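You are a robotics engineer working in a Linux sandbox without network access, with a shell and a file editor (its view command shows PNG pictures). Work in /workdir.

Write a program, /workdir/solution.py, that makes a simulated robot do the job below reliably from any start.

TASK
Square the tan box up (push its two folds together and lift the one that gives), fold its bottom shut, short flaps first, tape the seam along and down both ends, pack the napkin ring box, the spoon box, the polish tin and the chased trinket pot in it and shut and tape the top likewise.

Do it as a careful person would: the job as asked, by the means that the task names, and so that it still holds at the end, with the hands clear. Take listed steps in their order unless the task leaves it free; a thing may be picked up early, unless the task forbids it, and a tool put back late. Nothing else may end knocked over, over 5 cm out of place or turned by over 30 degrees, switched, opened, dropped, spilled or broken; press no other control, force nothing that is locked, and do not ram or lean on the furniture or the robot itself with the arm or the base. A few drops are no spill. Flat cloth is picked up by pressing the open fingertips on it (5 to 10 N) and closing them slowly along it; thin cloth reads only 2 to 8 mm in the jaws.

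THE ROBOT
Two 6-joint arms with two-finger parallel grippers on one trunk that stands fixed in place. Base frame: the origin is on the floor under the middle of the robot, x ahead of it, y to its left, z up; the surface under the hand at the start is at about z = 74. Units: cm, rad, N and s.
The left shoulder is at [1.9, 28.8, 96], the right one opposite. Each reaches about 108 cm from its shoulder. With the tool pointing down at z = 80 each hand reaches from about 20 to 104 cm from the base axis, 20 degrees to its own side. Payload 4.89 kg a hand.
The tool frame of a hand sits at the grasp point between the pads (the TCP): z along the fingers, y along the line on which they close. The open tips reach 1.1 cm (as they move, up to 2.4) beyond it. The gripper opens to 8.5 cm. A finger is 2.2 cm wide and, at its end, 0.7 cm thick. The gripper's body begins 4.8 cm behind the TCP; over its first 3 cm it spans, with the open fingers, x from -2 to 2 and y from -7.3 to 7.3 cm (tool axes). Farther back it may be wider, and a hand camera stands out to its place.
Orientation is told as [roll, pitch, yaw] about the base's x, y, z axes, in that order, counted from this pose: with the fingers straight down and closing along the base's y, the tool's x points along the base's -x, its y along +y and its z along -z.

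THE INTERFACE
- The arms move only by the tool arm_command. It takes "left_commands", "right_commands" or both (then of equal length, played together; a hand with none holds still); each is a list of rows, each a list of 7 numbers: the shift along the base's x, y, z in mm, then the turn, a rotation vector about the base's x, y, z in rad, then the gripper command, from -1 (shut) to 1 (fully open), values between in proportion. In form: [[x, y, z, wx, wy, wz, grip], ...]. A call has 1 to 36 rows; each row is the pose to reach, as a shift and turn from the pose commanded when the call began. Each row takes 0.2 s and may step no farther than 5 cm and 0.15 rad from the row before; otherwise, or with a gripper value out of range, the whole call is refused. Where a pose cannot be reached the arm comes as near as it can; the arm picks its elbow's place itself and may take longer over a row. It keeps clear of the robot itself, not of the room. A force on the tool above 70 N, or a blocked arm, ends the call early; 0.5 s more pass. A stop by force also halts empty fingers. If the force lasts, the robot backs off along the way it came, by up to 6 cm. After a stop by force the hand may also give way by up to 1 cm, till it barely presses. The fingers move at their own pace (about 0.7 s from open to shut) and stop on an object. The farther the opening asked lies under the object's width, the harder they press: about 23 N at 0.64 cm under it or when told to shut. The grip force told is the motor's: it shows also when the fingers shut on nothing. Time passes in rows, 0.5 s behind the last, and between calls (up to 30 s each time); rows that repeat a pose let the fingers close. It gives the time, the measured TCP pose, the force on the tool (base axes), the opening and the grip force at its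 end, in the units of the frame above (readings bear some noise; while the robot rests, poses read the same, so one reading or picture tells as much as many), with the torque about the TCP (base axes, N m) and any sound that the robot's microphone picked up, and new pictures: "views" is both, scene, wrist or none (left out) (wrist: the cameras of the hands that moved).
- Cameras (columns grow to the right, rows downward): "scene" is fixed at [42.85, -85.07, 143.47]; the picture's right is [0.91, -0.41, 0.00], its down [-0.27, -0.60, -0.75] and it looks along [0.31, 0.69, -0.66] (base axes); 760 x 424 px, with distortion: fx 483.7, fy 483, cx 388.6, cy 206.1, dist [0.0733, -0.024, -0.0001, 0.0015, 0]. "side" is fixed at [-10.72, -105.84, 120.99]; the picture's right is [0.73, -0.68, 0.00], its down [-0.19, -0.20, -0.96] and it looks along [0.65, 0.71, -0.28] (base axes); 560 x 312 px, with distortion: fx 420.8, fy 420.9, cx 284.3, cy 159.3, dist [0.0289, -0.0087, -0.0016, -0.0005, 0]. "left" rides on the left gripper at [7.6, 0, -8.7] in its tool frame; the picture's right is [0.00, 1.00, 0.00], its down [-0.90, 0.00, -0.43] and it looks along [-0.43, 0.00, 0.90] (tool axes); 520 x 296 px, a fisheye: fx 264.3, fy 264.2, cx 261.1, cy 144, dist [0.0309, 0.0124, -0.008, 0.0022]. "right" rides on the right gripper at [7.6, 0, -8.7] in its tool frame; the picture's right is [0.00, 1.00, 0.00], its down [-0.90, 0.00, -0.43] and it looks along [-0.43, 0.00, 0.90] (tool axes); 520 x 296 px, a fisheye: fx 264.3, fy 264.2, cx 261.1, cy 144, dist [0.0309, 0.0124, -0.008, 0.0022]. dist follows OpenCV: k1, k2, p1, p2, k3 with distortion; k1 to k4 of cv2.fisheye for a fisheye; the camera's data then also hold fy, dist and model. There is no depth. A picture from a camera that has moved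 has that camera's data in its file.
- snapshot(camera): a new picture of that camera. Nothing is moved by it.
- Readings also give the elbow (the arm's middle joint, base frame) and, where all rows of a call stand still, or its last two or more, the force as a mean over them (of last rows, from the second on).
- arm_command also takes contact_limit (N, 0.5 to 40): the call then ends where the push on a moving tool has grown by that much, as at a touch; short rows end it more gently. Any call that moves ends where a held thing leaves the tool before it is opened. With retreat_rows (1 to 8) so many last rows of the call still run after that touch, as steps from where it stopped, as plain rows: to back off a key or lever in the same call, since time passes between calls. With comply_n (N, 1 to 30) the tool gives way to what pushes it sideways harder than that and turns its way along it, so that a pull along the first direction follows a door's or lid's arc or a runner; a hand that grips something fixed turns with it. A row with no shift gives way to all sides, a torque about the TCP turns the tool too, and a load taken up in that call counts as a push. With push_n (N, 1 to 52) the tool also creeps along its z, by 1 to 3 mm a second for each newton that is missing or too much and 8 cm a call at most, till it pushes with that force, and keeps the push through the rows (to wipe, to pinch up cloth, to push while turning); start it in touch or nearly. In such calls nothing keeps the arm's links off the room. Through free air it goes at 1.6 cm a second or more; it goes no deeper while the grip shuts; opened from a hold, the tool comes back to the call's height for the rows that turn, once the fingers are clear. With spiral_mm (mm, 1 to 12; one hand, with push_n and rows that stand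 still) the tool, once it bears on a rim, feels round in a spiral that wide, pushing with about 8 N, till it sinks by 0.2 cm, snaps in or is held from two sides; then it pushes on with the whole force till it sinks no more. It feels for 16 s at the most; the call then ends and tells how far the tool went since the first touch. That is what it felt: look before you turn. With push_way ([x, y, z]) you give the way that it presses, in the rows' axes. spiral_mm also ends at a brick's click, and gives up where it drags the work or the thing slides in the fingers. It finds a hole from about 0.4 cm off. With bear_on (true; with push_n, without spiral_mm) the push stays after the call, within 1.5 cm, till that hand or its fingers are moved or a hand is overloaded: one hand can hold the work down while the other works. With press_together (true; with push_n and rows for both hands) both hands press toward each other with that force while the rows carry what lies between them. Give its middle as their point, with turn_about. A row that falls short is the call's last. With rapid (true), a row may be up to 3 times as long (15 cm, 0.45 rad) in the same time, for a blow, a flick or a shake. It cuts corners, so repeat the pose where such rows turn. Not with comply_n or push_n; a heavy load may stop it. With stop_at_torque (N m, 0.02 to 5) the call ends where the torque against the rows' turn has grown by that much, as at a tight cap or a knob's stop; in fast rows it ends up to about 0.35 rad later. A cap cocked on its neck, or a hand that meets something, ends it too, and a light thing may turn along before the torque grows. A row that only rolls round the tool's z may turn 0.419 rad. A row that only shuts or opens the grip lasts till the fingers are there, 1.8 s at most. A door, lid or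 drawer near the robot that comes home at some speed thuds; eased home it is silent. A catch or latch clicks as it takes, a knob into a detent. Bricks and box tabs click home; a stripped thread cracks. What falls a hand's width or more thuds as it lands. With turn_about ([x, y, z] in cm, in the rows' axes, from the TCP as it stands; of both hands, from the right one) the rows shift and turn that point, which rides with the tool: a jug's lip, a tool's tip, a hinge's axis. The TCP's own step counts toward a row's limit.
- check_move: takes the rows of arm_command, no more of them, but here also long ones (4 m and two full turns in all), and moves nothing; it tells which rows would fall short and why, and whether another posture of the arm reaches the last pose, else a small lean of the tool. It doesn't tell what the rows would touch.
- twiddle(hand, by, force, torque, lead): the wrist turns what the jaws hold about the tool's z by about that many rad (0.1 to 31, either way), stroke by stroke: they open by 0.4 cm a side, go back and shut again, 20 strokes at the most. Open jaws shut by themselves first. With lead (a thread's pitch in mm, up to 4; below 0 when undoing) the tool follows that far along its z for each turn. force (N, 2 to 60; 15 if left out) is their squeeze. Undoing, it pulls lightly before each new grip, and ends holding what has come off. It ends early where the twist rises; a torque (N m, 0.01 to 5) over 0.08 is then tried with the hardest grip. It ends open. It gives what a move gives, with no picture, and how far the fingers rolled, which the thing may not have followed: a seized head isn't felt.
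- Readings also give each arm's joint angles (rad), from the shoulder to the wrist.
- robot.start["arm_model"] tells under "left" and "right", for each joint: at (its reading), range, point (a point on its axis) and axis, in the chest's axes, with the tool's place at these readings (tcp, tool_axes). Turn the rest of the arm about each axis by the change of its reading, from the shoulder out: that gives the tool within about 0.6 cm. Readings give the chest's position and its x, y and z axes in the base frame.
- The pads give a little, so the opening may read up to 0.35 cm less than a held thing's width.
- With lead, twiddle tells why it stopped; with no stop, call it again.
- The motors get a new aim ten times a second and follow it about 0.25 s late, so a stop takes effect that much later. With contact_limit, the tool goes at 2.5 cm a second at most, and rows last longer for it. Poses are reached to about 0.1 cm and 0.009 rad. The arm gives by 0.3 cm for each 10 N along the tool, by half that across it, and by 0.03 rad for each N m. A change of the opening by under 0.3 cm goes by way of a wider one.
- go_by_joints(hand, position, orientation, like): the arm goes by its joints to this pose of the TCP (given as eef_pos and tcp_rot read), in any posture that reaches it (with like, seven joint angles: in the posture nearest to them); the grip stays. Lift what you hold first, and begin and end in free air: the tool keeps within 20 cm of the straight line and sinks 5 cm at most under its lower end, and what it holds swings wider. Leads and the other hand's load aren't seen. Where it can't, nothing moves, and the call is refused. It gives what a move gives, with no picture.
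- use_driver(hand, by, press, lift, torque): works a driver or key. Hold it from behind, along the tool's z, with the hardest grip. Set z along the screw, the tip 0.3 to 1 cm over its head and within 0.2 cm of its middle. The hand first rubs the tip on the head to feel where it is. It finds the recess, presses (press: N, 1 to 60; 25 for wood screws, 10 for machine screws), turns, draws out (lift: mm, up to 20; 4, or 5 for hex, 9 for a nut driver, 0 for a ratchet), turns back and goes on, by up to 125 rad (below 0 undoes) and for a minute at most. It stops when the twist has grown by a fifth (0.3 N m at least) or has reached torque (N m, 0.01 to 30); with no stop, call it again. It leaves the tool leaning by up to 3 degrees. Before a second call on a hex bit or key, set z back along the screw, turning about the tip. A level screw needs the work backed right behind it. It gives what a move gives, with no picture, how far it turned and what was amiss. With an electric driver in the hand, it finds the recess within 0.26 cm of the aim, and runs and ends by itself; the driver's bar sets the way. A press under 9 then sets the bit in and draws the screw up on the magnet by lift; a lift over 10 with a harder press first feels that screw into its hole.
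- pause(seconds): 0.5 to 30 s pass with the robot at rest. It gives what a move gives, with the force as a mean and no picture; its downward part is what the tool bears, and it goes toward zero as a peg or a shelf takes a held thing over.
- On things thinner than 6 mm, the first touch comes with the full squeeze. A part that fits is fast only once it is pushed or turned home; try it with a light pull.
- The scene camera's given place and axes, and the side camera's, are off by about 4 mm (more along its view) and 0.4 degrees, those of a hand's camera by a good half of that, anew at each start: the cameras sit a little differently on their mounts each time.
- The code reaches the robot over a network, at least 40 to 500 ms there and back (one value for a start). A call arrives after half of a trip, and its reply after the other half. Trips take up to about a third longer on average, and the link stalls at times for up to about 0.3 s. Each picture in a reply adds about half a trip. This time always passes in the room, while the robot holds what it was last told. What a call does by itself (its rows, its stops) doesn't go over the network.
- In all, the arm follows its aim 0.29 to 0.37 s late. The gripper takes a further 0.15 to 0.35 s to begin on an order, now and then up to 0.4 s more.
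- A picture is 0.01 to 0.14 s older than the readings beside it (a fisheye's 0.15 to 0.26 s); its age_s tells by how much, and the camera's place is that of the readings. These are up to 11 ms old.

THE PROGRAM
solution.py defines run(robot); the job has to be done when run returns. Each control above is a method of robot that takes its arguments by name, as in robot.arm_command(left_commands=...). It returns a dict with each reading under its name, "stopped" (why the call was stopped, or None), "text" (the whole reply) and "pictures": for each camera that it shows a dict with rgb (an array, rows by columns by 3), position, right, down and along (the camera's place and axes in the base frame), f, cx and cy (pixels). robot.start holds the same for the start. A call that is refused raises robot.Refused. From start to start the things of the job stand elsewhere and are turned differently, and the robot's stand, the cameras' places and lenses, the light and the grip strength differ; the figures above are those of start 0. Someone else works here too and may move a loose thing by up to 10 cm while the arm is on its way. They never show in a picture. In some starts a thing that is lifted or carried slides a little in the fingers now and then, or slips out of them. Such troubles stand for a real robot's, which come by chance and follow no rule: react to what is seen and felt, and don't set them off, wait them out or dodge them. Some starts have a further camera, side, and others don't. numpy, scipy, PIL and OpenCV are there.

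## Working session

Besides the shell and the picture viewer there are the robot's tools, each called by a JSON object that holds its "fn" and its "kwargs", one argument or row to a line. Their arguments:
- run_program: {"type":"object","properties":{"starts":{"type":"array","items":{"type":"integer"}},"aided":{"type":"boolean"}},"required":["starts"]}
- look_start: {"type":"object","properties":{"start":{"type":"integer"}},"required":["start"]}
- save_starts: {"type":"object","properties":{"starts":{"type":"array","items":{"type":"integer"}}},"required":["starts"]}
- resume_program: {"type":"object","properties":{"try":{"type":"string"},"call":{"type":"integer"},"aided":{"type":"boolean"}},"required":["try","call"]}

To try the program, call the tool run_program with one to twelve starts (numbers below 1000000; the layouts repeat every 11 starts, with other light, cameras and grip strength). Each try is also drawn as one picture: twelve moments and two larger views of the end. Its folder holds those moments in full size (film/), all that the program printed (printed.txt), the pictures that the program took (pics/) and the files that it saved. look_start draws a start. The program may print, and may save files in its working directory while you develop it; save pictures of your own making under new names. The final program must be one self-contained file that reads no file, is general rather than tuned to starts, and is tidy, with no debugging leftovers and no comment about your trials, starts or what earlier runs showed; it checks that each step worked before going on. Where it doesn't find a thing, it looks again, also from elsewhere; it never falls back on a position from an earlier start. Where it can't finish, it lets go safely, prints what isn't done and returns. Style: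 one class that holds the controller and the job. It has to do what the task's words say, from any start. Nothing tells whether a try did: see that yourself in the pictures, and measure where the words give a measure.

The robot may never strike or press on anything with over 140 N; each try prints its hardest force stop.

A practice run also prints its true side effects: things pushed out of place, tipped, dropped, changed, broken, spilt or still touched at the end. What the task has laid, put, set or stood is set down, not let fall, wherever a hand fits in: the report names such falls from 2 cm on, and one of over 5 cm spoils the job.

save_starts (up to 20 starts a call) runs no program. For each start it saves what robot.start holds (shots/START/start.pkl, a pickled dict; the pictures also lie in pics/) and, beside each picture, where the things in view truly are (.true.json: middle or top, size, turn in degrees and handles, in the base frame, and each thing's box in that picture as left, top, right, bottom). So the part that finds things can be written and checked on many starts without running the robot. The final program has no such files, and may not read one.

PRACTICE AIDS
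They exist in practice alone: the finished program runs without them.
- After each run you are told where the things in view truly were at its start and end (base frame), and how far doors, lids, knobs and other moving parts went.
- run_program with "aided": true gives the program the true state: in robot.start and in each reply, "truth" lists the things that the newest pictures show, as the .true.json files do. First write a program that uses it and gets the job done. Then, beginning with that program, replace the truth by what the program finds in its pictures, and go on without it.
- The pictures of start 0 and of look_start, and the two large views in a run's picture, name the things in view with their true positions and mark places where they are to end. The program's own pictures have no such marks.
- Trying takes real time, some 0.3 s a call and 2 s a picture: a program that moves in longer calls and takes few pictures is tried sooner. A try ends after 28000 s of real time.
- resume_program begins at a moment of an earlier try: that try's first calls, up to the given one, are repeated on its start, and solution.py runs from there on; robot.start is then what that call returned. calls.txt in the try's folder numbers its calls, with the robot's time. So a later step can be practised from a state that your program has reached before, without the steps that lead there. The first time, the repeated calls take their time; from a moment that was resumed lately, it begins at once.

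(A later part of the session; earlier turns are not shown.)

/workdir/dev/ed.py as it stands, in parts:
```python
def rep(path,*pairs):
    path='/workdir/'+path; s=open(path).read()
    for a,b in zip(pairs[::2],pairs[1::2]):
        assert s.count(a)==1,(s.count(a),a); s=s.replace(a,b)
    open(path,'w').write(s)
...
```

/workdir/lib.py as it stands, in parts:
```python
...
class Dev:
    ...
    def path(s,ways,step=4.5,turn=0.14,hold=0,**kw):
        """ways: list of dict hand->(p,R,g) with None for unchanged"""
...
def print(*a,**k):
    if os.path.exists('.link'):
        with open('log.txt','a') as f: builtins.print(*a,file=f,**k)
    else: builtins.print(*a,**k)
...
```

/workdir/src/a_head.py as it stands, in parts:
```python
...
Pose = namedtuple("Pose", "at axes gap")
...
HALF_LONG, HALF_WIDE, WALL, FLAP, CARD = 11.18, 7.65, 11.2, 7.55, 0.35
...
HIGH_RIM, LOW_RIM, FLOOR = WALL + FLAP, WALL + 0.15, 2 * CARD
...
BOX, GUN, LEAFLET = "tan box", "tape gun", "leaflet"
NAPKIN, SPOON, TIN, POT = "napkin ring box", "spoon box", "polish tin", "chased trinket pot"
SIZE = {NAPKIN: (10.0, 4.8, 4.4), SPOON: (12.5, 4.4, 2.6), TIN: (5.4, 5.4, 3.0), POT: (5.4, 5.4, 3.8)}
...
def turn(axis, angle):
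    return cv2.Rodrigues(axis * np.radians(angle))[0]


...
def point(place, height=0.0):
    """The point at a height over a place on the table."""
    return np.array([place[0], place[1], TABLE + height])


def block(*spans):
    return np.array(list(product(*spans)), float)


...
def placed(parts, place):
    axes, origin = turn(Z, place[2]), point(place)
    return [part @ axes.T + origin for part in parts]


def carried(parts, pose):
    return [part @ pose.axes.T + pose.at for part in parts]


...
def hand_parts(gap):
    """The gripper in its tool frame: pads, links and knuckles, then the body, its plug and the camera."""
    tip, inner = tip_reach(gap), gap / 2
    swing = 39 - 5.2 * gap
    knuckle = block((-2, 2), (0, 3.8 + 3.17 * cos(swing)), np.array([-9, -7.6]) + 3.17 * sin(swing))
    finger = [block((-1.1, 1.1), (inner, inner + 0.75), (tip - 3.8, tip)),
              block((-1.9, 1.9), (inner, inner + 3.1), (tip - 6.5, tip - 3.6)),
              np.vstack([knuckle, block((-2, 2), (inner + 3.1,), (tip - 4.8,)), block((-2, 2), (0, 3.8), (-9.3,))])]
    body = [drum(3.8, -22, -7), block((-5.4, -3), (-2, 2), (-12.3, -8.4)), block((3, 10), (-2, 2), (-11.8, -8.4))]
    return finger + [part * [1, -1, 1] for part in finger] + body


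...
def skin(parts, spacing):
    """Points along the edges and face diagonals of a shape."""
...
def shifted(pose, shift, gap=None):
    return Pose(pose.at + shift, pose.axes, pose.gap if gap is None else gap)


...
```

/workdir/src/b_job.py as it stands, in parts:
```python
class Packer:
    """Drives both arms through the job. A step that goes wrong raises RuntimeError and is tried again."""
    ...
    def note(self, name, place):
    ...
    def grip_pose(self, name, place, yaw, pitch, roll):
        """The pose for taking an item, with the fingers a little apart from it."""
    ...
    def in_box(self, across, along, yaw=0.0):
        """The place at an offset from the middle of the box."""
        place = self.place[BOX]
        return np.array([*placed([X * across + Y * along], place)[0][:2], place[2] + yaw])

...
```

```bash
cd /workdir && sed -n 451,903p src/b_job.py
```

```text
        """The right hand's pose against the rising end wall when that stands at an angle."""
        if angle <= 90:
            tip = Y * (-10.9 - 15 * cos(angle)) + Z * (0.1 + 15 * sin(angle) - min(1.5, angle / 11.5))
        else:
            tip = Y * (-11.3 - 13.4 * cos(angle)) + Z * (0.3 + 13.4 * sin(angle))
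        place = self.place[BOX]
        return Pose(placed([tip + Y * (squeeze - 1.1) + Z * tip_reach(6)], place)[0], facing(place[2] + 90), 6)

    def fold_stop(self, lean):
        """The left hand's pose against the fold that stays on the table."""
        place = self.place[BOX]
        axes = facing(place[2] - 90, lean)
        corner = placed([Y * 11.05 + Z * (0.1 + 2.2 * sin(lean))], place)[0]
        return Pose(corner - axes @ (-1.1, 0, tip_reach(6)), axes, 6)

    def open_carton(self):
        """Pushes the two folds together and lifts the one that gives."""
        for squeeze in (2.6, 3.2, 3.8):
            wide = {LEFT: shifted(self.fold_stop(0), Y * 1.3), RIGHT: self.wall_pusher(0, -1.3)}
            self.travel(raised(wide, 2.5), hold=1)
            self.settle(*SIDE)
            if self.move(wide, step=0.4, touch=8) and max(self.aim[hand].at[2] - wide[hand].at[2] for hand in SIDE) > 0.4:
                self.draw_carton_in()
                continue
            self.move({LEFT: self.fold_stop(0), RIGHT: self.wall_pusher(0)}, step=0.4)
            self.move({RIGHT: self.wall_pusher(4, squeeze)}, step=0.15, hold=3)
            angles = (5, 6, 7, 9, 12, 15, 20, 30, 40, 50, 60, 70, 83)
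            self.move(*({LEFT: self.fold_stop(np.clip((angle - 40) / 2, 0, 22)),
                         RIGHT: self.wall_pusher(angle, squeeze * min(1, 5.5 / angle))} for angle in angles), step=0.6)
            self.move(*({RIGHT: self.wall_pusher(angle)} for angle in (70, 55, 40, 25)), step=1.2)
            self.move({hand: shifted(self.aim[hand], Y * side + Z * 3) for hand, side in SIDE.items()})
            self.note(BOX, [*self.place[BOX][:3], 40])
            self.find_box()
            if self.place[BOX][3] > 25:
                return
            self.draw_carton_in()
        raise RuntimeError("the carton stays flat")

    def square_carton(self):
        """Pins the carton by a flap and bends it past square, so that it springs back to square."""
        for _ in range(3):
            place = self.place[BOX]
            pin = touching(facing(place[2], 42), 0, placed([X * (1.8 - HALF_TUBE) - Y * 2 + Z * CARD], place)[0])
            outside = shifted(pin, Z * 2 - X * 4)
            first = max(place[3] - 15, 10)
            self.travel({LEFT: outside, RIGHT: self.wall_pusher(first, -1)})
            self.move({LEFT: shifted(pin, Z * 1.0)}, step=1.5)
            self.press({LEFT: pin}, 25)
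            self.move(*({RIGHT: self.wall_pusher(angle)} for angle in np.linspace(first, 138, 20)), step=0.8, hold=25)
            self.move(*({RIGHT: self.wall_pusher(angle)} for angle in np.linspace(130, 65, 12)), step=1.5)
            self.move({LEFT: shifted(pin, Z * 1.5)}, {LEFT: outside}, step=1.2)
            self.note(BOX, [*place[:3], 85])
            self.find_box()
            if self.place[BOX][3] > 78:
                return
        raise RuntimeError("the carton does not stay square")

    # Turning the box

    def clamp(self, middle, yaw, pitches, half=11.0):
        """The way in which the open fingertips of both hands bear on the box's end walls."""
        way = {}
        for (hand, side), pitch in zip(SIDE.items(), pitches):
            axes = turn(Z, yaw) @ turn(Y, -pitch) @ facing(-90 * side, 30)
            way[hand] = Pose(middle + turn(Z, yaw) @ Y * side * half - axes @ (-1.1, 0, tip_reach(6)), axes, 6)
        return way

    def carry_box(self, stations):
        """Clamps the box at the first of some (middle, yaw, pitches), carries it through them and lets go."""
        middle, yaw, pitches = stations[0]
        self.travel(self.clamp(middle + Z * 7, yaw, pitches, 18))
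        self.move(self.clamp(middle, yaw, pitches, 13), step=1.8)
        self.move(self.clamp(middle, yaw, pitches), step=0.4, hold=3)
        squeeze = (self.force(LEFT) - self.force(RIGHT)) @ turn(Z, yaw) @ Y / 2
        if not 3 < squeeze < 35:
            self.move(self.clamp(middle, yaw, pitches, 14), step=1)
            raise RuntimeError("the hands do not get hold of the box")
        self.move(*(self.clamp(*station) for station in stations[1:-1]), step=1.5, spin=5)
        self.move(self.clamp(*stations[-1]), step=0.4, hold=1)
        middle, yaw, pitches = stations[-1]
        self.move(self.clamp(middle, yaw, pitches, 12.5), step=0.5)
        self.move(self.clamp(middle + Z * 5, yaw, np.clip(pitches, 0, 40), 17), step=2)

    def tip_box(self, before, after):
        """Turns the box a quarter away from the robot. Before and after give its height below its middle."""
        place = self.place[BOX]
        start, end = point(place, before), point(self.bench, after)
        if not self.rim:
            start -= turn(Z, place[2]) @ Y * HALF_WIDE * cos(place[3])
        stations = [(start, place[2], (58, 58)), (start + Z * 1.5, place[2], (58, 58))]
        for angle in range(0, 91, 10):
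            height = 1.5 + before * cos(angle) + after * sin(angle)
            stations.append((point(self.bench, height), 0, (58 - angle, 58 - angle)))
        self.carry_box(stations + [(end, 0, (-32, -32))])

    def stand_bottom_up(self):
        self.tip_box(HALF_WIDE + CARD / 2, HALF_TUBE)
        self.rim = HIGH_RIM
        self.note(BOX, [*self.bench, 0, 0, 0, 0, 0])
        self.find_box()

    def lay_on_side(self):
        self.tip_box(HALF_TUBE, HALF_WIDE + CARD / 2)
        self.rim = None
        self.note(BOX, [*self.bench, 90])

    def stand_top_up(self):
        self.tip_box(HALF_WIDE + CARD / 2, LOW_RIM / 2)
        self.rim = LOW_RIM
        self.note(BOX, [*self.bench, 0, 0, 0, 0, 0])
        self.find_box()

    def swivel_box(self, offset):
        """Sets the standing box down at an offset (x, y, yaw) from the bench."""
        place, height = self.place[BOX], max(self.rim - WALL / 2, 7.5)
        places = np.linspace(place[:3], self.bench + offset, 7)
        self.carry_box([(point(each, height + lift), each[2], (0, 30))
                        for each, lift in [(places[0], 0), *product(places, [0.8]), (places[-1], 0)]])
        self.note(BOX, [*places[-1], *place[3:]])
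        self.find_box()

    # Folding

    def flap_pusher(self, axes, out, hinge, fold, radius):
        """The pose with shut fingertips on the outside of a flap that is folded in by an angle."""
        normal = out * cos(fold) + Z * sin(fold)
        return touching(axes, 0, hinge + radius * (Z * cos(fold) - out * sin(fold)) + 0.2 * normal, normal)

    def fold_flaps(self, out, offset, height, lean, last):
        """Folds two facing flaps in and lets the creases set; out points to the left hand's flap. False if they jam."""
        middle = point(self.place[BOX], height)

        def way(fold, radius=None):
            radius = radius or np.interp(fold, [0, 90, 135], [5.3, 5.0, 4.5])
            pitch = np.interp(fold, [100, 170], [lean, 0])
            return {hand: self.flap_pusher(facing(-90 * side, pitch), out * side, middle + out * side * offset, fold, radius)
                    for hand, side in SIDE.items()}

        self.travel(way(-25, 11))
        self.move(way(-35, 6.5), step=1.5)
        if self.move(*map(way, range(-20, 61, 10)), step=0.5, touch=16):
            self.move(way(-10), way(-10, 11), step=1.8)
            return False
        self.move(*map(way, np.linspace(60, last, 10)), step=0.7, hold=35)
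        felt = min(np.linalg.norm(self.force(hand)) for hand in SIDE)
        self.move(*map(way, np.linspace(last, 30, 8)), way(20, 11), step=1.8)
        if felt < 1.5:
            raise RuntimeError("a flap was missed")
        return True

    def fold_short_flaps(self, last=146):
        """Bends the short flaps far in, so that they spring back to about level."""
        place = self.place[BOX]
        if not self.fold_flaps(turn(Z, place[2]) @ Y, HALF_LONG, self.rim - 0.45, 20, last):
            raise RuntimeError("the short flaps jam")
        self.note(BOX, [*place[:4], 88, 88, *place[6:]])
        self.find_box()

    def fold_long_flaps(self):
        """Creases the long flaps; they spring back half way and are held down again for the tape."""
        for further in (155, 165, None):
            place = self.place[BOX]
            if self.fold_flaps(turn(Z, place[2]) @ X, HALF_WIDE, self.rim - 0.05, 30, 92):
                break
            if further is None:
                raise RuntimeError("the long flaps jam on the short ones")
            self.find_box()
            self.fold_short_flaps(further)
        self.note(BOX, [*place[:6], 53, 53])
        self.find_box()
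        if min(self.place[BOX][6:]) < 35:
            raise RuntimeError("a long flap still stands up")

    # Taping

    def gun_pose(self, origin, axes):
        """The right hand's pose that puts the gun at an origin with some axes."""
        return Pose(origin + axes @ (self.grip[0], *GUN_GRIP[1:3]), axes @ facing(180, -self.grip[3]), 0)

    def upright_gun(self, roller, lean=0.0):
        """The pose with the gun's roller at a point and its handle above it, leaning along the seam."""
        along = turn(Z, self.place[BOX][2]) @ Y
        ahead, up = -Z * cos(lean) - along * sin(lean), Z * sin(lean) - along * cos(lean)
        axes = np.column_stack([ahead, up, np.cross(ahead, up)])
        return self.gun_pose(roller - axes @ GUN_ROLLER, axes)

    def gun_above(self, pose, height):
        """The pose, raised or lowered so that the gun is at a height over the table."""
        return shifted(pose, Z * (TABLE + height - np.vstack(held_gun(gun_parts(), pose, self.grip))[:, 2].min()))

    def see_grip(self, steps):
        """Measures where and at what pitch the right hand holds the gun; False if it has slid far."""
        shape = partial(held_gun, gun_blue(), self.measured(RIGHT))
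        proofs = [(view, evidence(view, "blue")) for view in self.look(RIGHT)]
        grip = fit(proofs, shape, [self.grip], steps)
        sound = contrast(proofs, shape(grip)) > 0.6 and np.all(abs(grip - GUN_GRIP) < (2, 1, 1, 20))
        if sound:
            self.grip = grip
        return sound

    def take_gun(self):
        """Takes the gun by its handle, after a last look from close by."""
        def handle():
            place = self.place[GUN]
            spot = lying_gun([GUN_GRIP[:3]], place)[0]
            poses = [Pose(spot, facing(place[2] + 180 + skew, -GUN_GRIP[3]), 4.5) for skew in (0, 4, -4, 8, -8, 12, -12)]
            return next((pose for pose in poses if reaches(RIGHT, pose, shifted(pose, Z * 10))), poses[0])

        for _ in range(4):
            planned = handle()
            self.travel({RIGHT: shifted(planned, Z * 10, 7)}, hold=2)
            if not self.see_gun(self.look(RIGHT)):
                self.search(GUN, self.see_gun, self.overviews(RIGHT))
                continue
            pose = handle()
            if np.linalg.norm(pose.at - planned.at) > 2:
                continue
            self.move({RIGHT: shifted(pose, Z * 4.5)})
            if self.move({RIGHT: pose}, step=0.5, touch=6):
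                continue
            self.move({RIGHT: pose._replace(gap=0)}, hold=3)
            self.grip = GUN_GRIP
            if 1.7 < self.measured(RIGHT).gap < 2.8 and self.see_grip([0.3, 0.2, 0.3, 0]):
                self.held[RIGHT] = GUN
                return
            self.move({RIGHT: pose}, hold=1)
        raise RuntimeError("the fingers miss the tape gun")

    def carry_gun(self, goal):
        """Takes the gun to a pose, close above the table, and turns it over well clear of the box."""
        now = self.aim[RIGHT]
        aside = self.upright_gun(point(self.bench - Y * 38))
        ways = [{RIGHT: self.gun_above(now, 5)}]
        for start, end in ((now, aside), (aside, goal)):
            between, angle = sweep(RIGHT, start, end)
            count = int(max(angle / 7.5, np.linalg.norm((end.at - start.at)[:2]) / 3)) + 2
            ways += [{RIGHT: self.gun_above(between(part), 5)} for part in np.linspace(0, 1, count)[1:]]
        self.move(*ways, step=3.5, hold=2)
        self.check_hold()

    def reseat_gun(self):
        """Stands the upright gun on its roller and slides the fingers down its handle to the roll."""
        if self.force(RIGHT)[2] < -2.5:
            self.move({RIGHT: self.gun_above(self.aim[RIGHT], -2)}, step=0.5, touch=3)
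        loose = self.aim[RIGHT]._replace(gap=3.2)
        self.move({RIGHT: loose}, hold=1)
        self.move({RIGHT: self.gun_above(loose, -1.5)}, step=0.5, touch=6)
        self.move({RIGHT: shifted(self.aim[RIGHT], Z * 0.5)}, {RIGHT: shifted(self.aim[RIGHT], Z * 0.5, 0)}, hold=3)
        self.check_hold()
        self.grip = np.r_[GUN_GRIP[0], self.grip[1:]]

    def put_gun_back(self):
        if self.aim[RIGHT].at[2] > TABLE + 18:
            height = np.vstack(self.shape[BOX])[:, 2].max() - TABLE + 4
            past = self.upright_gun(point(self.in_box(0, -HALF_LONG - 6)))
            self.move(*({RIGHT: self.gun_above(pose, height)} for pose in (self.aim[RIGHT], past)), step=3.5)
        pose = self.gun_pose(point(self.gun_home, GUN_HEIGHT), turn(Z, self.gun_home[2]))
        self.carry_gun(pose)
        self.move({RIGHT: shifted(pose, Z * 1.5)}, step=2)
        self.move({RIGHT: pose}, step=0.4, touch=8)
        del self.held[RIGHT]
        self.note(GUN, self.gun_home)
        self.move({RIGHT: self.aim[RIGHT]._replace(gap=5)}, hold=2)
        self.move({RIGHT: shifted(self.aim[RIGHT], Z * 8)}, step=2.5)

    def tape(self):
        """Runs the gun up one end, along the seam and down the other, while the left hand holds the flaps shut."""
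        place = self.place[BOX]
        top, along = point(place, self.rim + 0.05), turn(Z, place[2]) @ Y
        near, far = top - along * HALF_LONG, top + along * HALF_LONG
        start, end = near - Z * TAPE_TAIL, far - Z * TAPE_TAIL
        offset = np.zeros(3)

        def roller(spot, slope, lean, force):
            """The way that presses the roller on a spot; the slope is -90 on the first end, 0 on top, then 90."""
            normal, lever = Z * cos(slope) + along * sin(slope), spot - self.upright_gun(spot, lean).at
            give = GIVE * normal + GUN_TWIST * np.cross(np.cross(lever, normal), lever)
            return {RIGHT: self.upright_gun(spot + offset + normal * ROLLER_RADIUS - force * give, lean)}

        def roll(*stations):
            """Rolls through (spot, slope, lean) stations, and corrects the offset by the force that is felt."""
            for spot, slope, lean in stations:
                normal, force = Z * cos(slope) + along * sin(slope), {0: 8.5, 90: 6}.get(abs(slope), 5)
                for _ in range(6):
                    self.move(roller(spot, slope, lean, force), step=0.6, hold=2)
                    self.check_hold()
                    felt = np.linalg.norm(self.force(RIGHT) - weight)
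                    if felt > 2:
                        break
                    offset[:] -= normal * 0.25
                if not 2 < felt < 24:
                    raise RuntimeError("the roller does not run on the box")
                error = (self.aim[RIGHT].at - roller(spot, slope, lean, felt)[RIGHT].at) @ normal
                offset[:] += normal * np.clip(0.7 * error, 0 if slope % 90 else -0.3, 0.4)

        straddle = touching(facing(place[2] - 90, 45), 6.5, top + along * 7)
        self.travel({LEFT: shifted(straddle, Z * 7)})
        self.move({LEFT: straddle}, step=0.8)
        self.press({LEFT: straddle}, 25)
        self.take_gun()
        self.bear([LEFT], 25)
        self.carry_gun(self.upright_gun(start - along * 4))
        for _ in range(3):
            self.move({RIGHT: self.upright_gun(start - along * 2)}, step=2, hold=3)
            weight = self.force(RIGHT)
            if weight[2] < -2 and self.see_grip([0.4, 0.2, 0, 3]):
                break
            self.reseat_gun()
        else:
            raise RuntimeError("the tape gun sits askew in the fingers")
        self.heard = ""
        roll(*((near - Z * down, -90, 0) for down in (TAPE_TAIL, TAPE_TAIL, 3, 0.6)))
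        roll(*((near + along * run, slope, 0) for run, slope in ((0.15, -65), (0.35, -40), (0.65, -20), (1.2, 0))))
        roll((top - along * 8.5, 0, 3), (top - along * 6, 0, 8), (top - along * 3, 0, 15))
        beside = touching(facing(place[2] - 156, 50), 0, top + turn(Z, place[2]) @ X * 5.8)
        self.move({LEFT: shifted(straddle, Z * 0.2, OPEN)}, {LEFT: shifted(straddle, Z * 5, OPEN)}, step=1)
        self.move({LEFT: shifted(beside, Z * 5 + along * 3)}, {LEFT: shifted(beside, Z)})
        self.press({LEFT: beside}, 25)
        roll(*((top + along * run, 0, 15 + (run + 3) * 3.2) for run in (-3, 0, 3.5, 7, 10.3)))
        self.move(*(roller(far + (along * 0.5 - Z * 0.3) * sin(slope), slope, 60 + slope / 18, force)
                    for slope, force in ((20, 4), (40, 2), (60, 1), (80, 1))),
                  roller(far + along * 0.4 - Z * 1.2, 90, 65, 1), step=0.4)
        roll(*((far - Z * down, 90, 65) for down in (1.7, 3.3, TAPE_TAIL)))
        whole = "snap" not in self.heard
        self.heard = ""
        for lean in (55, 46, 40, 36, 32, 28):
            if "snap" not in self.heard:
                roll((end, 90, lean))
        self.note(BOX, [*place[:3], 0, 90, 90, 90, 90])
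        self.move({RIGHT: shifted(self.aim[RIGHT], along * 2.5)}, {RIGHT: self.upright_gun(far + along * 2.5 + Z * 3, 10)},
                  step=1.5)
        self.put_gun_back()
        self.move({LEFT: shifted(beside, Z * 3)}, step=1)
        self.find_box()
        if not whole:
            raise RuntimeError("the tape broke on the way")

    # Packing

    def in_box(self, across, along, yaw=0.0):
        """The place at an offset from the middle of the box."""
        place = self.place[BOX]
        return np.array([*placed([X * across + Y * along], place)[0][:2], place[2] + yaw])

    def box_walls(self):
        """The walls and open flaps around the room in the box, as thick solids."""
        long, wide, top = HALF_LONG - CARD / 2, HALF_WIDE - CARD / 2, LOW_RIM + FLAP
        walls = [block((wide, wide + 8), (-20, 20), (0, top)), block((-20, 20), (long, long + 8), (0, top))]
        return placed(walls + [wall * (-1, -1, 1) for wall in walls], self.place[BOX])

    def berth(self, name):
        """The place in the box and the grip there that leave most room around an item and the hand."""
        pitch = PACKING_PITCH[name]
        if name not in ROUND:
            return self.in_box(0, 0, -90), (0, pitch, 0)
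        solids = faces(self.box_walls() + [part for other in self.packed for part in self.shape[other]])

        def room(place):
            pose = shifted(self.grip_pose(name, place, 0, pitch, 0), Z * FLOOR, SIZE[name][1] + 0.6)
            points = np.vstack(carried([hand_skin(round(pose.gap, 1))], pose) + placed([drum(2.7, 1.5, 3)], place))
            return clearance(points, solids) if reaches(LEFT, pose, shifted(pose, Z * 21)) else -np.inf

        places = [self.in_box(across, end * along, end * 90 + skew) for end in (1, -1) for along in (7.1, 7.4, 7.7)
                  for across in (-0.2, 0, 0.2) for skew in range(-20, 21, 5)]
        return max(places, key=room), (0, pitch, 0)

    def look_into_box(self, name, near):
        """Checks from above that an item lies in the box, and notes where."""
        place = self.place[BOX]
        ways = [{**self.box_views()[0], RIGHT: lookout(point(self.in_box(0, back), 42), place[2] - 90, pitch)}
                for back, pitch in ((0, -18), (-3, -24))]
        self.search(name, lambda views: self.see_item(name, views[1:], near), ways)

    def shove(self, name, side):
        """Pushes an item from the middle of the box to its far (1) or near (-1) wall with the shut fingers."""
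        _, width, height = SIZE[name]

        def way(across, level):
            axes = facing(self.place[BOX][2] - 90, -8, side * across * 6)
            return {LEFT: touching(axes, 0, point(self.in_box(side * across, 0), FLOOR + level))}

        behind, home, low = -width / 2 - 1.35, HALF_WIDE - CARD / 2 - width - 0.7, height * 0.35
        self.move({LEFT: way(0, height + 1.2)[LEFT]._replace(gap=self.aim[LEFT].gap)}, step=1.2)
        self.move(way(0, height + 1.2), hold=2)
        self.move(way(behind, height + 1.0), step=1, spin=4)
        if self.move(way(behind, low), step=0.5, touch=5):
            raise RuntimeError(f"the fingers do not get behind the {name}")
        self.move(*(way(across, low) for across in np.linspace(behind, home, 8)), step=0.5, hold=1)
        self.move(way(home - 1, low), way(0, height + 1.2), step=1, spin=4)
        return self.in_box(side * (home + 0.7 + width / 2), 0, -90)

    def pack(self, name):
        grip = self.pick(name, True)
        place, grip = self.berth(name)
        pose = shifted(self.grip_pose(name, place, *grip), Z * FLOOR, 0)
        self.travel({LEFT: shifted(pose, Z * 20.5)}, step=3.5, hold=1)
        self.check_hold()
        self.settle(LEFT)
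        self.set_down(pose)
        self.packed.append(name)
        if name not in ROUND:
            place = self.shove(name, 1 if name == SPOON else -1)
        self.note(name, place)
        self.move({LEFT: self.aim[LEFT]._replace(at=np.r_[self.aim[LEFT].at[:2], TABLE + LOW_RIM + FLAP + 4])}, step=2)
        self.look_into_box(name, place)
        self.find_box()

    # The job

    def steps(self):
        closing = [("fold the short flaps of the {}", self.fold_short_flaps),
                   ("turn the box for taping the {}", partial(self.swivel_box, TAPING_PLACE)),
                   ("fold the long flaps of the {}", self.fold_long_flaps),
                   ("tape the {}", self.tape)]
        return [("find the things", self.survey),
                ("make room", self.clear_bench),
                ("draw the carton in", self.draw_carton_in),
                ("open the carton", self.open_carton),
                ("square the carton up", self.square_carton),
                ("stand it bottom up", self.stand_bottom_up),
                *((text.format("bottom"), step) for text, step in closing),
                ("turn the box back", partial(self.swivel_box, 0)),
                ("lay the box on its side", self.lay_on_side),
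                ("stand it top up", self.stand_top_up),
                *((f"pack the {name}", partial(self.pack, name)) for name in (SPOON, NAPKIN, TIN, POT)),
                *((text.format("top"), step) for text, step in closing)]

    def back_off(self):
        """Puts down what the hands hold and takes them up and out of the way."""
        if RIGHT in self.held:
            self.move({RIGHT: shifted(self.aim[RIGHT], Z * 8)}, step=1.5)
        self.travel({LEFT: self.overviews(LEFT)[0][LEFT]._replace(gap=self.aim[LEFT].gap)}, step=2.5)
        if RIGHT in self.held:
            self.put_gun_back()
        self.travel({RIGHT: self.overviews(RIGHT)[0][RIGHT]}, step=2.5)

    def attempt(self, step):
        step()

    def run(self):
        steps = self.steps()
        while steps:
            try:
                self.attempt(steps[0][1])
            except (RuntimeError, self.robot.Refused) as trouble:
                print(f"Stopped, because {trouble}. Not done: {', '.join(text for text, _ in steps)}.")
                return
            steps.pop(0)
        print("The box is packed, and taped at the bottom and the top.")


def run(robot):
    Packer(robot).run()
```

```bash
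cd /workdir && cat src/c_dev.py dev/build.py dev/ed.py dev/dry.py dev/off.py dev/last.sh dev/mont.py; ls; ls runs 2>/dev/null | tail -5
```

```text
# ---- dev ----
import os, sys, pickle, time, traceback, inspect
np.set_printoptions(precision=2, suppress=True, linewidth=250)
def log(*a):
    with open('log.txt', 'a') as f: print(*a, file=f)
def where():
    return '/'.join(f.function for f in inspect.stack(0)[::-1] if f.function not in ('run','attempt','<module>','<lambda>','<listcomp>','move','view','where','look','go','_run_code','_run_module_as_main','search','match','note','call'))
class Spy:
    def __init__(s, robot): s.r=robot; s.start=robot.start; s.Refused=robot.Refused; s.n=CALL0; s.T={}
    def __getattr__(s, name):
        def call(**k):
            s.last=getattr(s.r,name)(**k); s.n+=1; return s.last
        return call
class Dev(Packer):
    def __init__(s, robot):
        super().__init__(Spy(robot)); s.pics={}
    def move(s,*w,**k):
        try: return super().move(*w,**k)
        finally:
            r=s.reading; hs=[h for h in SIDE if any(h in x for x in w)]
            log(f"{s.robot.n} [{r['time']:.0f}] {where()}",*[f"{h[0]} {s.measured(h).at.round(1)} F{s.force(h).round(0).astype(int)} g{r[h+'_finger_gap']:.1f}" for h in hs],*[l[:150] for l in r['text'].split('\n')[1:] if not l.startswith(('left_','right_','chest','left joints','right joints'))])
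    def view(s,h):
        v=super().view(h); r=s.robot.last; n=f'v{s.robot.n:03d}_{h}'
        s.robot.T={t['name']:t for t in r.get('truth') or []}
        pickle.dump(dict(r=r,where=where(),pose=tuple(s.measured(h)),wood=s.wood[h],place=dict(s.place),rim=s.rim,packed=list(s.packed)),open(n+'.pkl','wb'))
        s.pics[id(v.free)]=(n,np.uint8(straightened(r['pictures'][h])[0][...,::-1]).copy(),v); cv2.imwrite(n+'.png',s.pics[id(v.free)][1])
        return v
    def draw(s,proofs,parts,ok=True):
        for v,_ in proofs:
            n,im,_=s.pics[id(v.free)]; cv2.drawContours(im,cv2.findContours(outline(v,parts),cv2.RETR_LIST,cv2.CHAIN_APPROX_NONE)[0],-1,(0,255,255) if ok else (0,0,255),1); cv2.imwrite(n+'.png',im)
    def match(s,name,proofs,shape,guesses,steps,least=.55):
        p=fit(proofs,shape,guesses,steps); c=contrast(proofs,shape(p)); s.draw(proofs,shape(p),c>least)
        T=s.robot.T; t=T.get('blue '+name if name==GUN else name); tr=''
        if t and name!=BOX: tr=f"TRUE {(t['handles'][0] if name==GUN else t['centre'])} {t['yaw']} {t['tilt']}"
        if name==BOX and T:
            W={k.split()[2] if k!=BOX else 'front':np.array(v['centre']) for k,v in T.items() if k==BOX or k.endswith('wall')}
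            mid=[(W[a]+W[b])/2 for a,b in(('front','back'),('left','right')) if a in W and b in W]
            tr=f"TRUE {mid[0] if mid and s.rim else W.get('front',W)} {t and t['yaw']+90} "+' '.join(k[8:].replace(' flap','').replace(' bottom','B').replace(' top','T').replace(' wall','W')+'=%g'%v['now'] for k,v in sorted(T.items()) if 'now' in v and abs(v['now'])>.5 and 'back wall' not in k)
        log(f'   SEE {name} {p} c={c:.2f}',tr)
        if c>least: s.note(name,p)
        return c>least
    def see_grip(s,g):
        ok=super().see_grip(g); g=s.grip; pose=s.measured(RIGHT); axes=pose.axes@facing(180,-g[3]).T; v=list(s.pics.values())[-1][2]
        s.draw([(v,0)],[(q-g[:3])@axes.T+pose.at for q in gun_blue()]); t=s.robot.T.get('blue tape gun')
        log('   GRIP',g,*([axes.T@(np.array(x)-pose.at)+(g[0],0,.4) for x in (t['handles'][0],t['centre'])] if t else []),ok); return ok
    def steps(s):
        def go(i,text,f):
            st={k:v for k,v in s.__dict__.items() if k not in('robot','reading','pics')}; st['aim']={h:tuple(p) for h,p in s.aim.items()}
            if not os.path.exists(f'state{i}.pkl'): pickle.dump((s.robot.n,st),open(f'state{i}.pkl','wb'))
            log(f'=== step {i} {text} (call {s.robot.n}) {time.strftime("%H:%M:%S")}')
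            try: f()
            except RuntimeError as e: log('!!! TROUBLE',e); raise
        S=super().steps()
        return [(t,partial(go,i,t,f if i<STOP else lambda:0)) for i,(t,f) in enumerate(S)][FIRST:STOP+1]
def run(robot):
    global CALL0
    CALL0=0
    if STATE: CALL0,st=pickle.load(open(STATE,'rb'))
    d=Dev(robot)
    if STATE: d.__dict__.update(st); d.aim={h:Pose(*p) for h,p in d.aim.items()}; d.gun_home=d.place[GUN] if d.gun_home is None else d.gun_home
    d.run()
"""build.py [final] | [stop] | [stop run step]"""
import sys,pickle,glob
a=sys.argv[1:]; s=open('/workdir/src/a_head.py').read()+open('/workdir/src/b_job.py').read()
if a[:1]!=['final']:
    stop=int(a[0]) if a else 99; st=None; first=0
    if len(a)>1:
        first=int(a[2]); st=glob.glob(f'/workdir/runs/{a[1]}*/state{first}.pkl')[0]; print('resume',st,'call',pickle.load(open(st,'rb'))[0])
    s+=open('/workdir/src/c_dev.py').read()+f'STOP,FIRST,STATE={stop},{first},{st!r}\n'
open('/workdir/solution.py','w').write(s)
def rep(path,*pairs):
    path='/workdir/'+path; s=open(path).read()
    for a,b in zip(pairs[::2],pairs[1::2]):
        assert s.count(a)==1,(s.count(a),a); s=s.replace(a,b)
    open(path,'w').write(s)
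def method(name,text,path='src/b_job.py'):
    import re
    path='/workdir/'+path; s=open(path).read(); ind='    ' if 'b_job' in path else ''
    m=re.search(r'^%sdef %s\(.*?(?=^%s(def |# |@)|^def |^class |\Z)'%(ind,name,ind),s,re.S|re.M); assert m,name
    old=m.group(0); tail=old[len(old.rstrip('\n')):]
    open(path,'w').write(s[:m.start()]+(text.strip('\n')+tail if text.strip() else '')+s[m.end():])
B='src/b_job.py'; A='src/a_head.py'
import sys,glob,pickle,inspect,time; sys.path[:0]=['/workdir']
import lib, numpy as np
G={}; exec(open('/workdir/src/a_head.py').read()+open('/workdir/src/b_job.py').read(),G); globals().update({k:v for k,v in G.items() if k[0]!='_'})
stack=lambda:[f.function for f in inspect.stack(0) if f.function[0]!='<']
class Fake:
    class Refused(Exception): pass
    def __init__(s,k):
        s.k=k; s.start=pickle.load(open(f'/workdir/shots/{k}/start.pkl','rb')); s.r=dict(s.start,stopped=None,text=''); s.t=0; s.seen=set()
    def snapshot(s,camera): return pickle.load(open(glob.glob(f'/workdir/runs/022_start{s.k}/v*survey_{camera}.pkl')[0],'rb'))
    def arm_command(s,contact_limit=None,**c):
        P={h:s.job.measured(h) for h in SIDE}; st=stack(); n=len(list(c.values())[0]); s.t+=n*.2+.8; worst={}
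        solids={k:faces(v) for k,v in s.job.shape.items() if k in(LEAFLET,GUN,*SIZE) and k not in s.job.held.values()}
        for i in range(n):
            Q=dict(P)
            for h in SIDE:
                if h+'_commands' in c: r=np.array(c[h+'_commands'][i]); Q[h]=Pose(P[h].at+r[:3]/10,Rotation.from_rotvec(r[3:6]).as_matrix()@P[h].axes,(r[6]+1)*4.25)
            cl=lib.clear(Q)
            for h in SIDE:
                for k,v in solids.items():
                    if not({'set_down','take_gun','put_gun_back','shove'}&set(st) or 'pick' in st[3:5] and 'travel' not in st or st[3]=='park') or k==LEAFLET: cl[h[0]+'~'+k[:4]]=clearance(carried([hand_skin(round(Q[h].gap,1))],Q[h])[0],v)+1.3
            for k,v in cl.items():
                if v<worst.get(k,(99,))[0]: worst[k]=v,Q
        for k,(v,q) in worst.items():
            w='/'.join(f for f in st[3:8][::-1] if f not in('attempt','run','<module>'))
            if v<(.03 if 'lim' in k else 6 if k=='arms' else 1.5) and (k,w) not in s.seen: s.seen.add((k,w)); print(f'   WARN {k} {v:.2f} {w}',*[q[h].at.round(0) for h in SIDE if k[0]==h[0] or k=='arms'],*[arm_joints(h,q[h]).round(2) for h in SIDE if k==h[0]+'lim'])
        for h,p in Q.items():
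            g=p.gap
            if g<.1 and (h in s.job.held or 'pick' in st or 'take_gun' in st): g=4 if h==LEFT else 2.2
            s.r=dict(s.r,**{h+'_eef_pos':p.at,h+'_tcp_rot':Rotation.from_matrix(p.axes@DOWN).as_euler('xyz'),h+'_finger_gap':g})
        return s.r
class Dry(Packer):
    def move(s,*w,**k):
        r=super().move(*w,**k); return r or (k.get('touch')==2.5)
    def force(s,h):
        f=stack()[1:3]
        return np.array([0,10.*SIDE[h],0]) if 'carry_box' in f else Z*next(x.frame.f_locals.get('force',20) for x in inspect.stack(0) if x.function in('bear','fold_flaps')) if {'bear','fold_flaps'}&set(f) else -4*Z if 'roll' not in f else (lambda L:L['normal']*L['force']-4*Z)(inspect.stack(0)[1].frame.f_locals)
    def look(s,*h): return super().look(*h) if s.bench is None else []
    def see_grip(s,g): return True
    def see_box(s,v): return True
    def see_gun(s,v): return super().see_gun(v) if v else True
    def see_item(s,n,v,near=None): return super().see_item(n,v) if v else True
    def see_flat_carton(s,v):
        if v: return super().see_flat_carton(v)
        s.nf=getattr(s,'nf',0)+1
        if s.nf>1: s.note(BOX,[*s.bench,2])
        return True
    def park(s,n): p=s.place[n]; t=time.time(); super().park(n); print('  park',n,p.round(0),'->',s.place[n].round(0),s.g,'%.1fs'%(time.time()-t))
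    def pick(s,*a): s.g=super().pick(*a); return s.g
    def attempt(s,f): f()
for k in map(int,sys.argv[1:]):
    r=Fake(k); r.job=j=Dry(r); print('start',k); j.run(); print('  bench',j.bench,'leaflet',j.place.get(LEAFLET),'time',round(r.t))
import sys,pickle,glob; sys.path[:0]=['/workdir/dev']
G={}; exec(open('/workdir/src/a_head.py').read()+open('/workdir/src/b_job.py').read(),G); globals().update({k:v for k,v in G.items() if k[0]!='_'})
np.set_printoptions(precision=2,suppress=True,linewidth=200)
def load(*fs):
    """a Packer with the state at some saved views, the views, their images and the truth"""
    j=Packer.__new__(Packer); j.wood={}; j.place={}; j.shape={}; V=[]; I=[]; T={}; P={}
    j.measured=lambda h:P[h]
    for f in fs:
        f=glob.glob('/workdir/runs/'+f+'*.pkl')[0]; d=pickle.load(open(f,'rb')); h=f[:-4].split('_')[-1]
        j.robot=type('R',(),{'snapshot':staticmethod(lambda camera:d['r'])}); P[h]=Pose(*d['pose']); j.wood[h]=d['wood']; j.rim=d['rim']; j.packed=d['packed']
        V.append(j.view(h)); I.append(np.uint8(straightened(d['r']['pictures'][h])[0][...,::-1]).copy()); T.update({t['name']:t for t in d['r'].get('truth') or []})
    for n,p in d['place'].items(): j.note(n,p)
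    return j,V,I,T
def draw(im,v,parts,col=(0,255,255)): cv2.drawContours(im,cv2.findContours(outline(v,parts),cv2.RETR_LIST,cv2.CHAIN_APPROX_NONE)[0],-1,col,1)
#!/bin/bash
# usage: last.sh cols width [glob]
d=$(ls -d /workdir/runs/* | tail -1); echo $d; date
python3 /workdir/dev/mont.py /workdir/dev/m.png ${1:-3} ${2:-560} $d/${3:-v*}.png
cat $d/log.txt
import sys, cv2, numpy as np
def mont(files, out, cols=3, w=None, labels=None):
    ims=[cv2.imread(f) if isinstance(f,str) else f for f in files]
    w=w or ims[0].shape[1]
    ims=[cv2.resize(i,(w,int(i.shape[0]*w/i.shape[1])),interpolation=cv2.INTER_CUBIC) for i in ims]
    h=max(i.shape[0] for i in ims)
    rows=(len(ims)+cols-1)//cols
    M=np.zeros((rows*h,cols*w,3),np.uint8)
    for k,i in enumerate(ims):
        r,c=divmod(k,cols); M[r*h:r*h+i.shape[0],c*w:c*w+w]=i
        l=labels[k] if labels else (files[k][-28:] if isinstance(files[k],str) else str(k))
        cv2.putText(M,l,(c*w+3,r*h+12),0,0.4,(0,255,255),1)
    cv2.imwrite(out,M)
if __name__=='__main__':
    mont(sys.argv[4:],sys.argv[1],int(sys.argv[2]),int(sys.argv[3]))
__pycache__
dev
lib.py
pics
runs
shots
solution.py
src
start0
030_start7
031_start7
032_start7
033_start7
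034_start7
```

```bash
cd /workdir && cat > /tmp/e.py <<'EOF'
import sys; sys.path[:0]=['/workdir/dev']
from ed import *
rep(A,"""    finger = [block((-1.1, 1.1), (inner, inner + 0.75), (tip - 3.8, tip)),
""","""    pad = block((-1.1, 1.1), (inner, inner + 1.35), (tip - 3.8, tip - 0.5))
    finger = [np.vstack([pad, block((-1.1, 1.1), (inner, inner + 0.75), (tip,))]),
""")
EOF
python3 /tmp/e.py; cat > /tmp/t.py <<'EOF'
import sys; sys.path[:0]=['/workdir/dev']
from off import *
j=Packer.__new__(Packer); j.place={}; j.shape={}; j.rim=LOW_RIM; j.note(BOX,[73,-7,0,0,0,0,0,0])
def walls(lo,top):
    long, wide = HALF_LONG - CARD / 2, HALF_WIDE - CARD / 2
    w=[block((wide, wide + 8), (-20, 20), (lo, top)), block((-20, 20), (long, long + 8), (lo, top))]
    return placed(w + [x * (-1, -1, 1) for x in w], j.place[BOX])
def ext(pose,gap):
    P=np.vstack(carried([skin(hand_parts(gap),.5)],pose))-point(j.place[BOX])
    a=P[P[:,2]<LOW_RIM]; b=P[P[:,2]<LOW_RIM+FLAP]
    return a,b
for name,along,yaw,pitches in((SPOON,2.5,90,(0,)),(NAPKIN,-.9,-90,(-4,)),(TIN,7.4,90,(12,16,20)),(POT,7.6,90,(16,20))):
  for pitch in pitches:
    for tilt in(10,15,20,25,30):
        place=j.in_box(0,along,yaw); p=shifted(j.grip_pose(name,place,0,pitch,0),Z*FLOOR); w=SIZE[name][1]
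        e=point(j.in_box(-w/2,along),FLOOR); R=turn(Y,-tilt); p=Pose(e+R@(p.at-e),R@p.axes,0)
        a,b=ext(p,w+.8)
        hi=7.475-a[:,0].max(); lo=-7.475-a[:,0].min()
        o=a[a[:,0]+min(hi,(hi+lo)/2)<-1]
        print(name[:6],'pitch',pitch,'tilt',tilt,'across %.2f..%.2f'%(lo,hi),'flap lo %.2f'%(-7.475-b[:,0].min()),'along %.1f..%.1f (%.1f..%.1f)'%(a[:,1].min(),a[:,1].max(),b[:,1].min(),b[:,1].max()),'zmin %.2f'%(a[:,2].min()-FLOOR),'other row z %.1f'%(o[:,2].min()-FLOOR))
EOF
python3 /tmp/t.py; ls runs/034_start7; grep -n "def \|^[A-Z]" lib.py
```

```text
spoon  pitch 0 tilt 10 across 1.29..2.49 flap lo 1.29 along -1.3..6.3 (-7.5..7.9) zmin 0.62 other row z 0.6
spoon  pitch 0 tilt 15 across 2.16..3.19 flap lo 2.16 along -1.3..6.3 (-7.5..7.9) zmin 0.51 other row z 0.6
spoon  pitch 0 tilt 20 across 2.96..3.77 flap lo 2.96 along -7.5..7.9 (-7.5..7.9) zmin 0.39 other row z 1.0
spoon  pitch 0 tilt 25 across 3.71..4.39 flap lo 4.83 along -7.5..7.9 (-7.5..7.9) zmin 0.27 other row z 2.2
spoon  pitch 0 tilt 30 across 4.38..5.02 flap lo 7.08 along -7.5..7.9 (-7.5..7.9) zmin 0.15 other row z 2.1
napkin pitch -4 tilt 10 across 1.39..2.70 flap lo 1.60 along -3.5..0.8 (-7.2..8.4) zmin 1.99 other row z 2.0
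napkin pitch -4 tilt 15 across 2.42..3.35 flap lo 2.61 along -4.1..0.8 (-7.2..8.4) zmin 1.85 other row z 1.9
napkin pitch -4 tilt 20 across 3.56..4.05 flap lo 3.56 along -4.9..1.2 (-7.2..8.4) zmin 1.70 other row z 2.0
napkin pitch -4 tilt 25 across 4.44..4.79 flap lo 4.81 along -5.1..1.8 (-7.2..8.4) zmin 1.53 other row z 2.9
napkin pitch -4 tilt 30 across 5.25..5.57 flap lo 6.82 along -5.2..2.0 (-7.2..8.4) zmin 1.35 other row z 3.2
polish pitch 12 tilt 10 across 1.41..2.14 flap lo 1.44 along -4.6..9.3 (-5.0..10.7) zmin 0.63 other row z 0.6
polish pitch 12 tilt 15 across 2.36..2.67 flap lo 2.36 along -4.6..9.3 (-5.0..10.7) zmin 0.52 other row z 0.5
polish pitch 12 tilt 20 across 3.22..3.25 flap lo 3.22 along -4.7..9.4 (-5.0..10.7) zmin 0.40 other row z 0.5
polish pitch 12 tilt 25 across 4.03..3.88 flap lo 4.92 along -4.8..9.4 (-5.0..10.7) zmin 0.28 other row z 0.6
polish pitch 12 tilt 30 across 4.76..4.57 flap lo 6.95 along -4.9..9.4 (-5.0..10.7) zmin 0.16 other row z 1.5
polish pitch 16 tilt 10 across 1.41..2.12 flap lo 1.45 along -5.5..8.7 (-5.8..10.0) zmin 0.63 other row z 0.6
polish pitch 16 tilt 15 across 2.37..2.64 flap lo 2.37 along -5.5..8.7 (-5.8..10.0) zmin 0.52 other row z 0.5
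polish pitch 16 tilt 20 across 3.23..3.21 flap lo 3.23 along -5.6..8.7 (-5.8..10.0) zmin 0.40 other row z 0.5
polish pitch 16 tilt 25 across 4.04..3.83 flap lo 4.81 along -5.7..8.8 (-5.8..10.0) zmin 0.28 other row z 0.5
polish pitch 16 tilt 30 across 4.78..4.51 flap lo 6.83 along -5.8..8.8 (-5.8..10.0) zmin 0.16 other row z 1.5
polish pitch 20 tilt 10 across 1.39..2.10 flap lo 1.45 along -6.4..8.7 (-6.4..9.2) zmin 0.63 other row z 0.6
polish pitch 20 tilt 15 across 2.36..2.60 flap lo 2.36 along -6.4..8.7 (-6.4..9.2) zmin 0.51 other row z 0.5
polish pitch 20 tilt 20 across 3.23..3.16 flap lo 3.23 along -6.4..8.7 (-6.4..9.2) zmin 0.40 other row z 0.5
polish pitch 20 tilt 25 across 4.03..3.78 flap lo 4.85 along -6.4..8.7 (-6.4..9.2) zmin 0.28 other row z 0.4
polish pitch 20 tilt 30 across 4.77..4.44 flap lo 6.85 along -6.4..8.7 (-6.4..9.2) zmin 0.15 other row z 1.3
chased pitch 16 tilt 10 across 1.40..2.14 flap lo 1.47 along -5.3..8.9 (-5.6..10.2) zmin 0.73 other row z 0.7
chased pitch 16 tilt 15 across 2.40..2.66 flap lo 2.40 along -5.3..8.9 (-5.6..10.2) zmin 0.61 other row z 0.6
chased pitch 16 tilt 20 across 3.27..3.24 flap lo 3.27 along -5.3..8.9 (-5.6..10.2) zmin 0.49 other row z 0.6
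chased pitch 16 tilt 25 across 4.08..3.88 flap lo 4.86 along -5.4..8.9 (-5.6..10.2) zmin 0.37 other row z 0.6
chased pitch 16 tilt 30 across 4.83..4.56 flap lo 6.86 along -5.6..9.0 (-5.6..10.2) zmin 0.24 other row z 1.5
chased pitch 20 tilt 10 across 1.41..2.11 flap lo 1.46 along -6.1..8.9 (-6.2..9.4) zmin 0.73 other row z 0.7
chased pitch 20 tilt 15 across 2.39..2.63 flap lo 2.39 along -6.2..8.9 (-6.2..9.4) zmin 0.61 other row z 0.6
chased pitch 20 tilt 20 across 3.26..3.20 flap lo 3.26 along -6.2..8.9 (-6.2..9.4) zmin 0.49 other row z 0.6
chased pitch 20 tilt 25 across 4.07..3.82 flap lo 4.89 along -6.2..8.9 (-6.2..9.4) zmin 0.37 other row z 0.5
chased pitch 20 tilt 30 across 4.82..4.49 flap lo 6.90 along -6.2..8.9 (-6.2..9.4) zmin 0.24 other row z 1.4
calls.txt
film
film.png
log.txt
pics
printed.txt
solution.py
v188_left.pkl
v188_left.png
v193_right.pkl
v193_right.png
v195_right.pkl
v195_right.png
v197_right.pkl
v197_right.png
3:R0=np.diag([-1.,1.,-1.])
4:def A(*v): return np.array(v,float)
5:def unit(v):
7:def rot(axis,deg): return Rot.from_rotvec(unit(axis)*np.radians(deg)).as_matrix()
8:X,Y,Z=np.eye(3)
9:def frame(z,x=None,y=None):
16:def down(yaw=0): return rot(Z,yaw)@R0
19:    def __init__(s,robot):
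24:    def meas(s,h): return np.array(s.last[h+'_eef_pos'],float), Rot.from_euler('xyz',s.last[h+'_tcp_rot']).as_matrix()@R0
25:    def sync(s,h): s.p[h],s.R[h]=s.meas(h)
26:    def force(s,h): return np.array(s.last[h+'_wrist_force'])
27:    def show(s,tag='',hands=('left','right')):
34:    def path(s,ways,step=4.5,turn=0.14,hold=0,**kw):
76:    def move(s,h,p=None,R=None,g=None,**kw): return s.path([{h:(p,R,g)}],**kw)
77:    def both(s,l,r,**kw): return s.path([{'left':l,'right':r}],**kw)
78:    def joints(s,h,p,R,like=None):
82:    def snap(s,cam,name=None):
89:    def campose(s,eye,target,upish):
95:MIR=np.diag([1.,-1.,1.])
96:def ik(h,p,R,flip=False,full=False):
119:def project(pic,P):
130:def ray(pic,uv):
135:def ortho(pic,o,a,b,na,nb):
139:def tr(d):
144:def print(*a,**k):
148:def reach(g): return float(np.interp(g,[0,2,4,6,7.5,8.5],[2.42,2.38,2.2,1.87,1.47,1.1]))
149:def seg(a,b,r):
151:def spheres(h,p,R,g):
159:LO=A(-2.967,-1.658,-1,.2,-1.152,.2,-3.054);HI=A(2.967,1.955,1,2.862,4.765,2.94,3.054)
160:def clear(st,edge=56):
172:    def __init__(s,start): s.start=start
173:    def __getattr__(s,n): return lambda **k:s.start
174:ROLLER=A(23.5,-3.3,0)
175:def gripframe(gam,top=False):
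178:def gunframe(s,lam):
181:def lean(az,tilt,closing):
184:def touch(R,g,pt,n):
187:def swing(h,a,b):
195:def view(d,h,eye,target):
```

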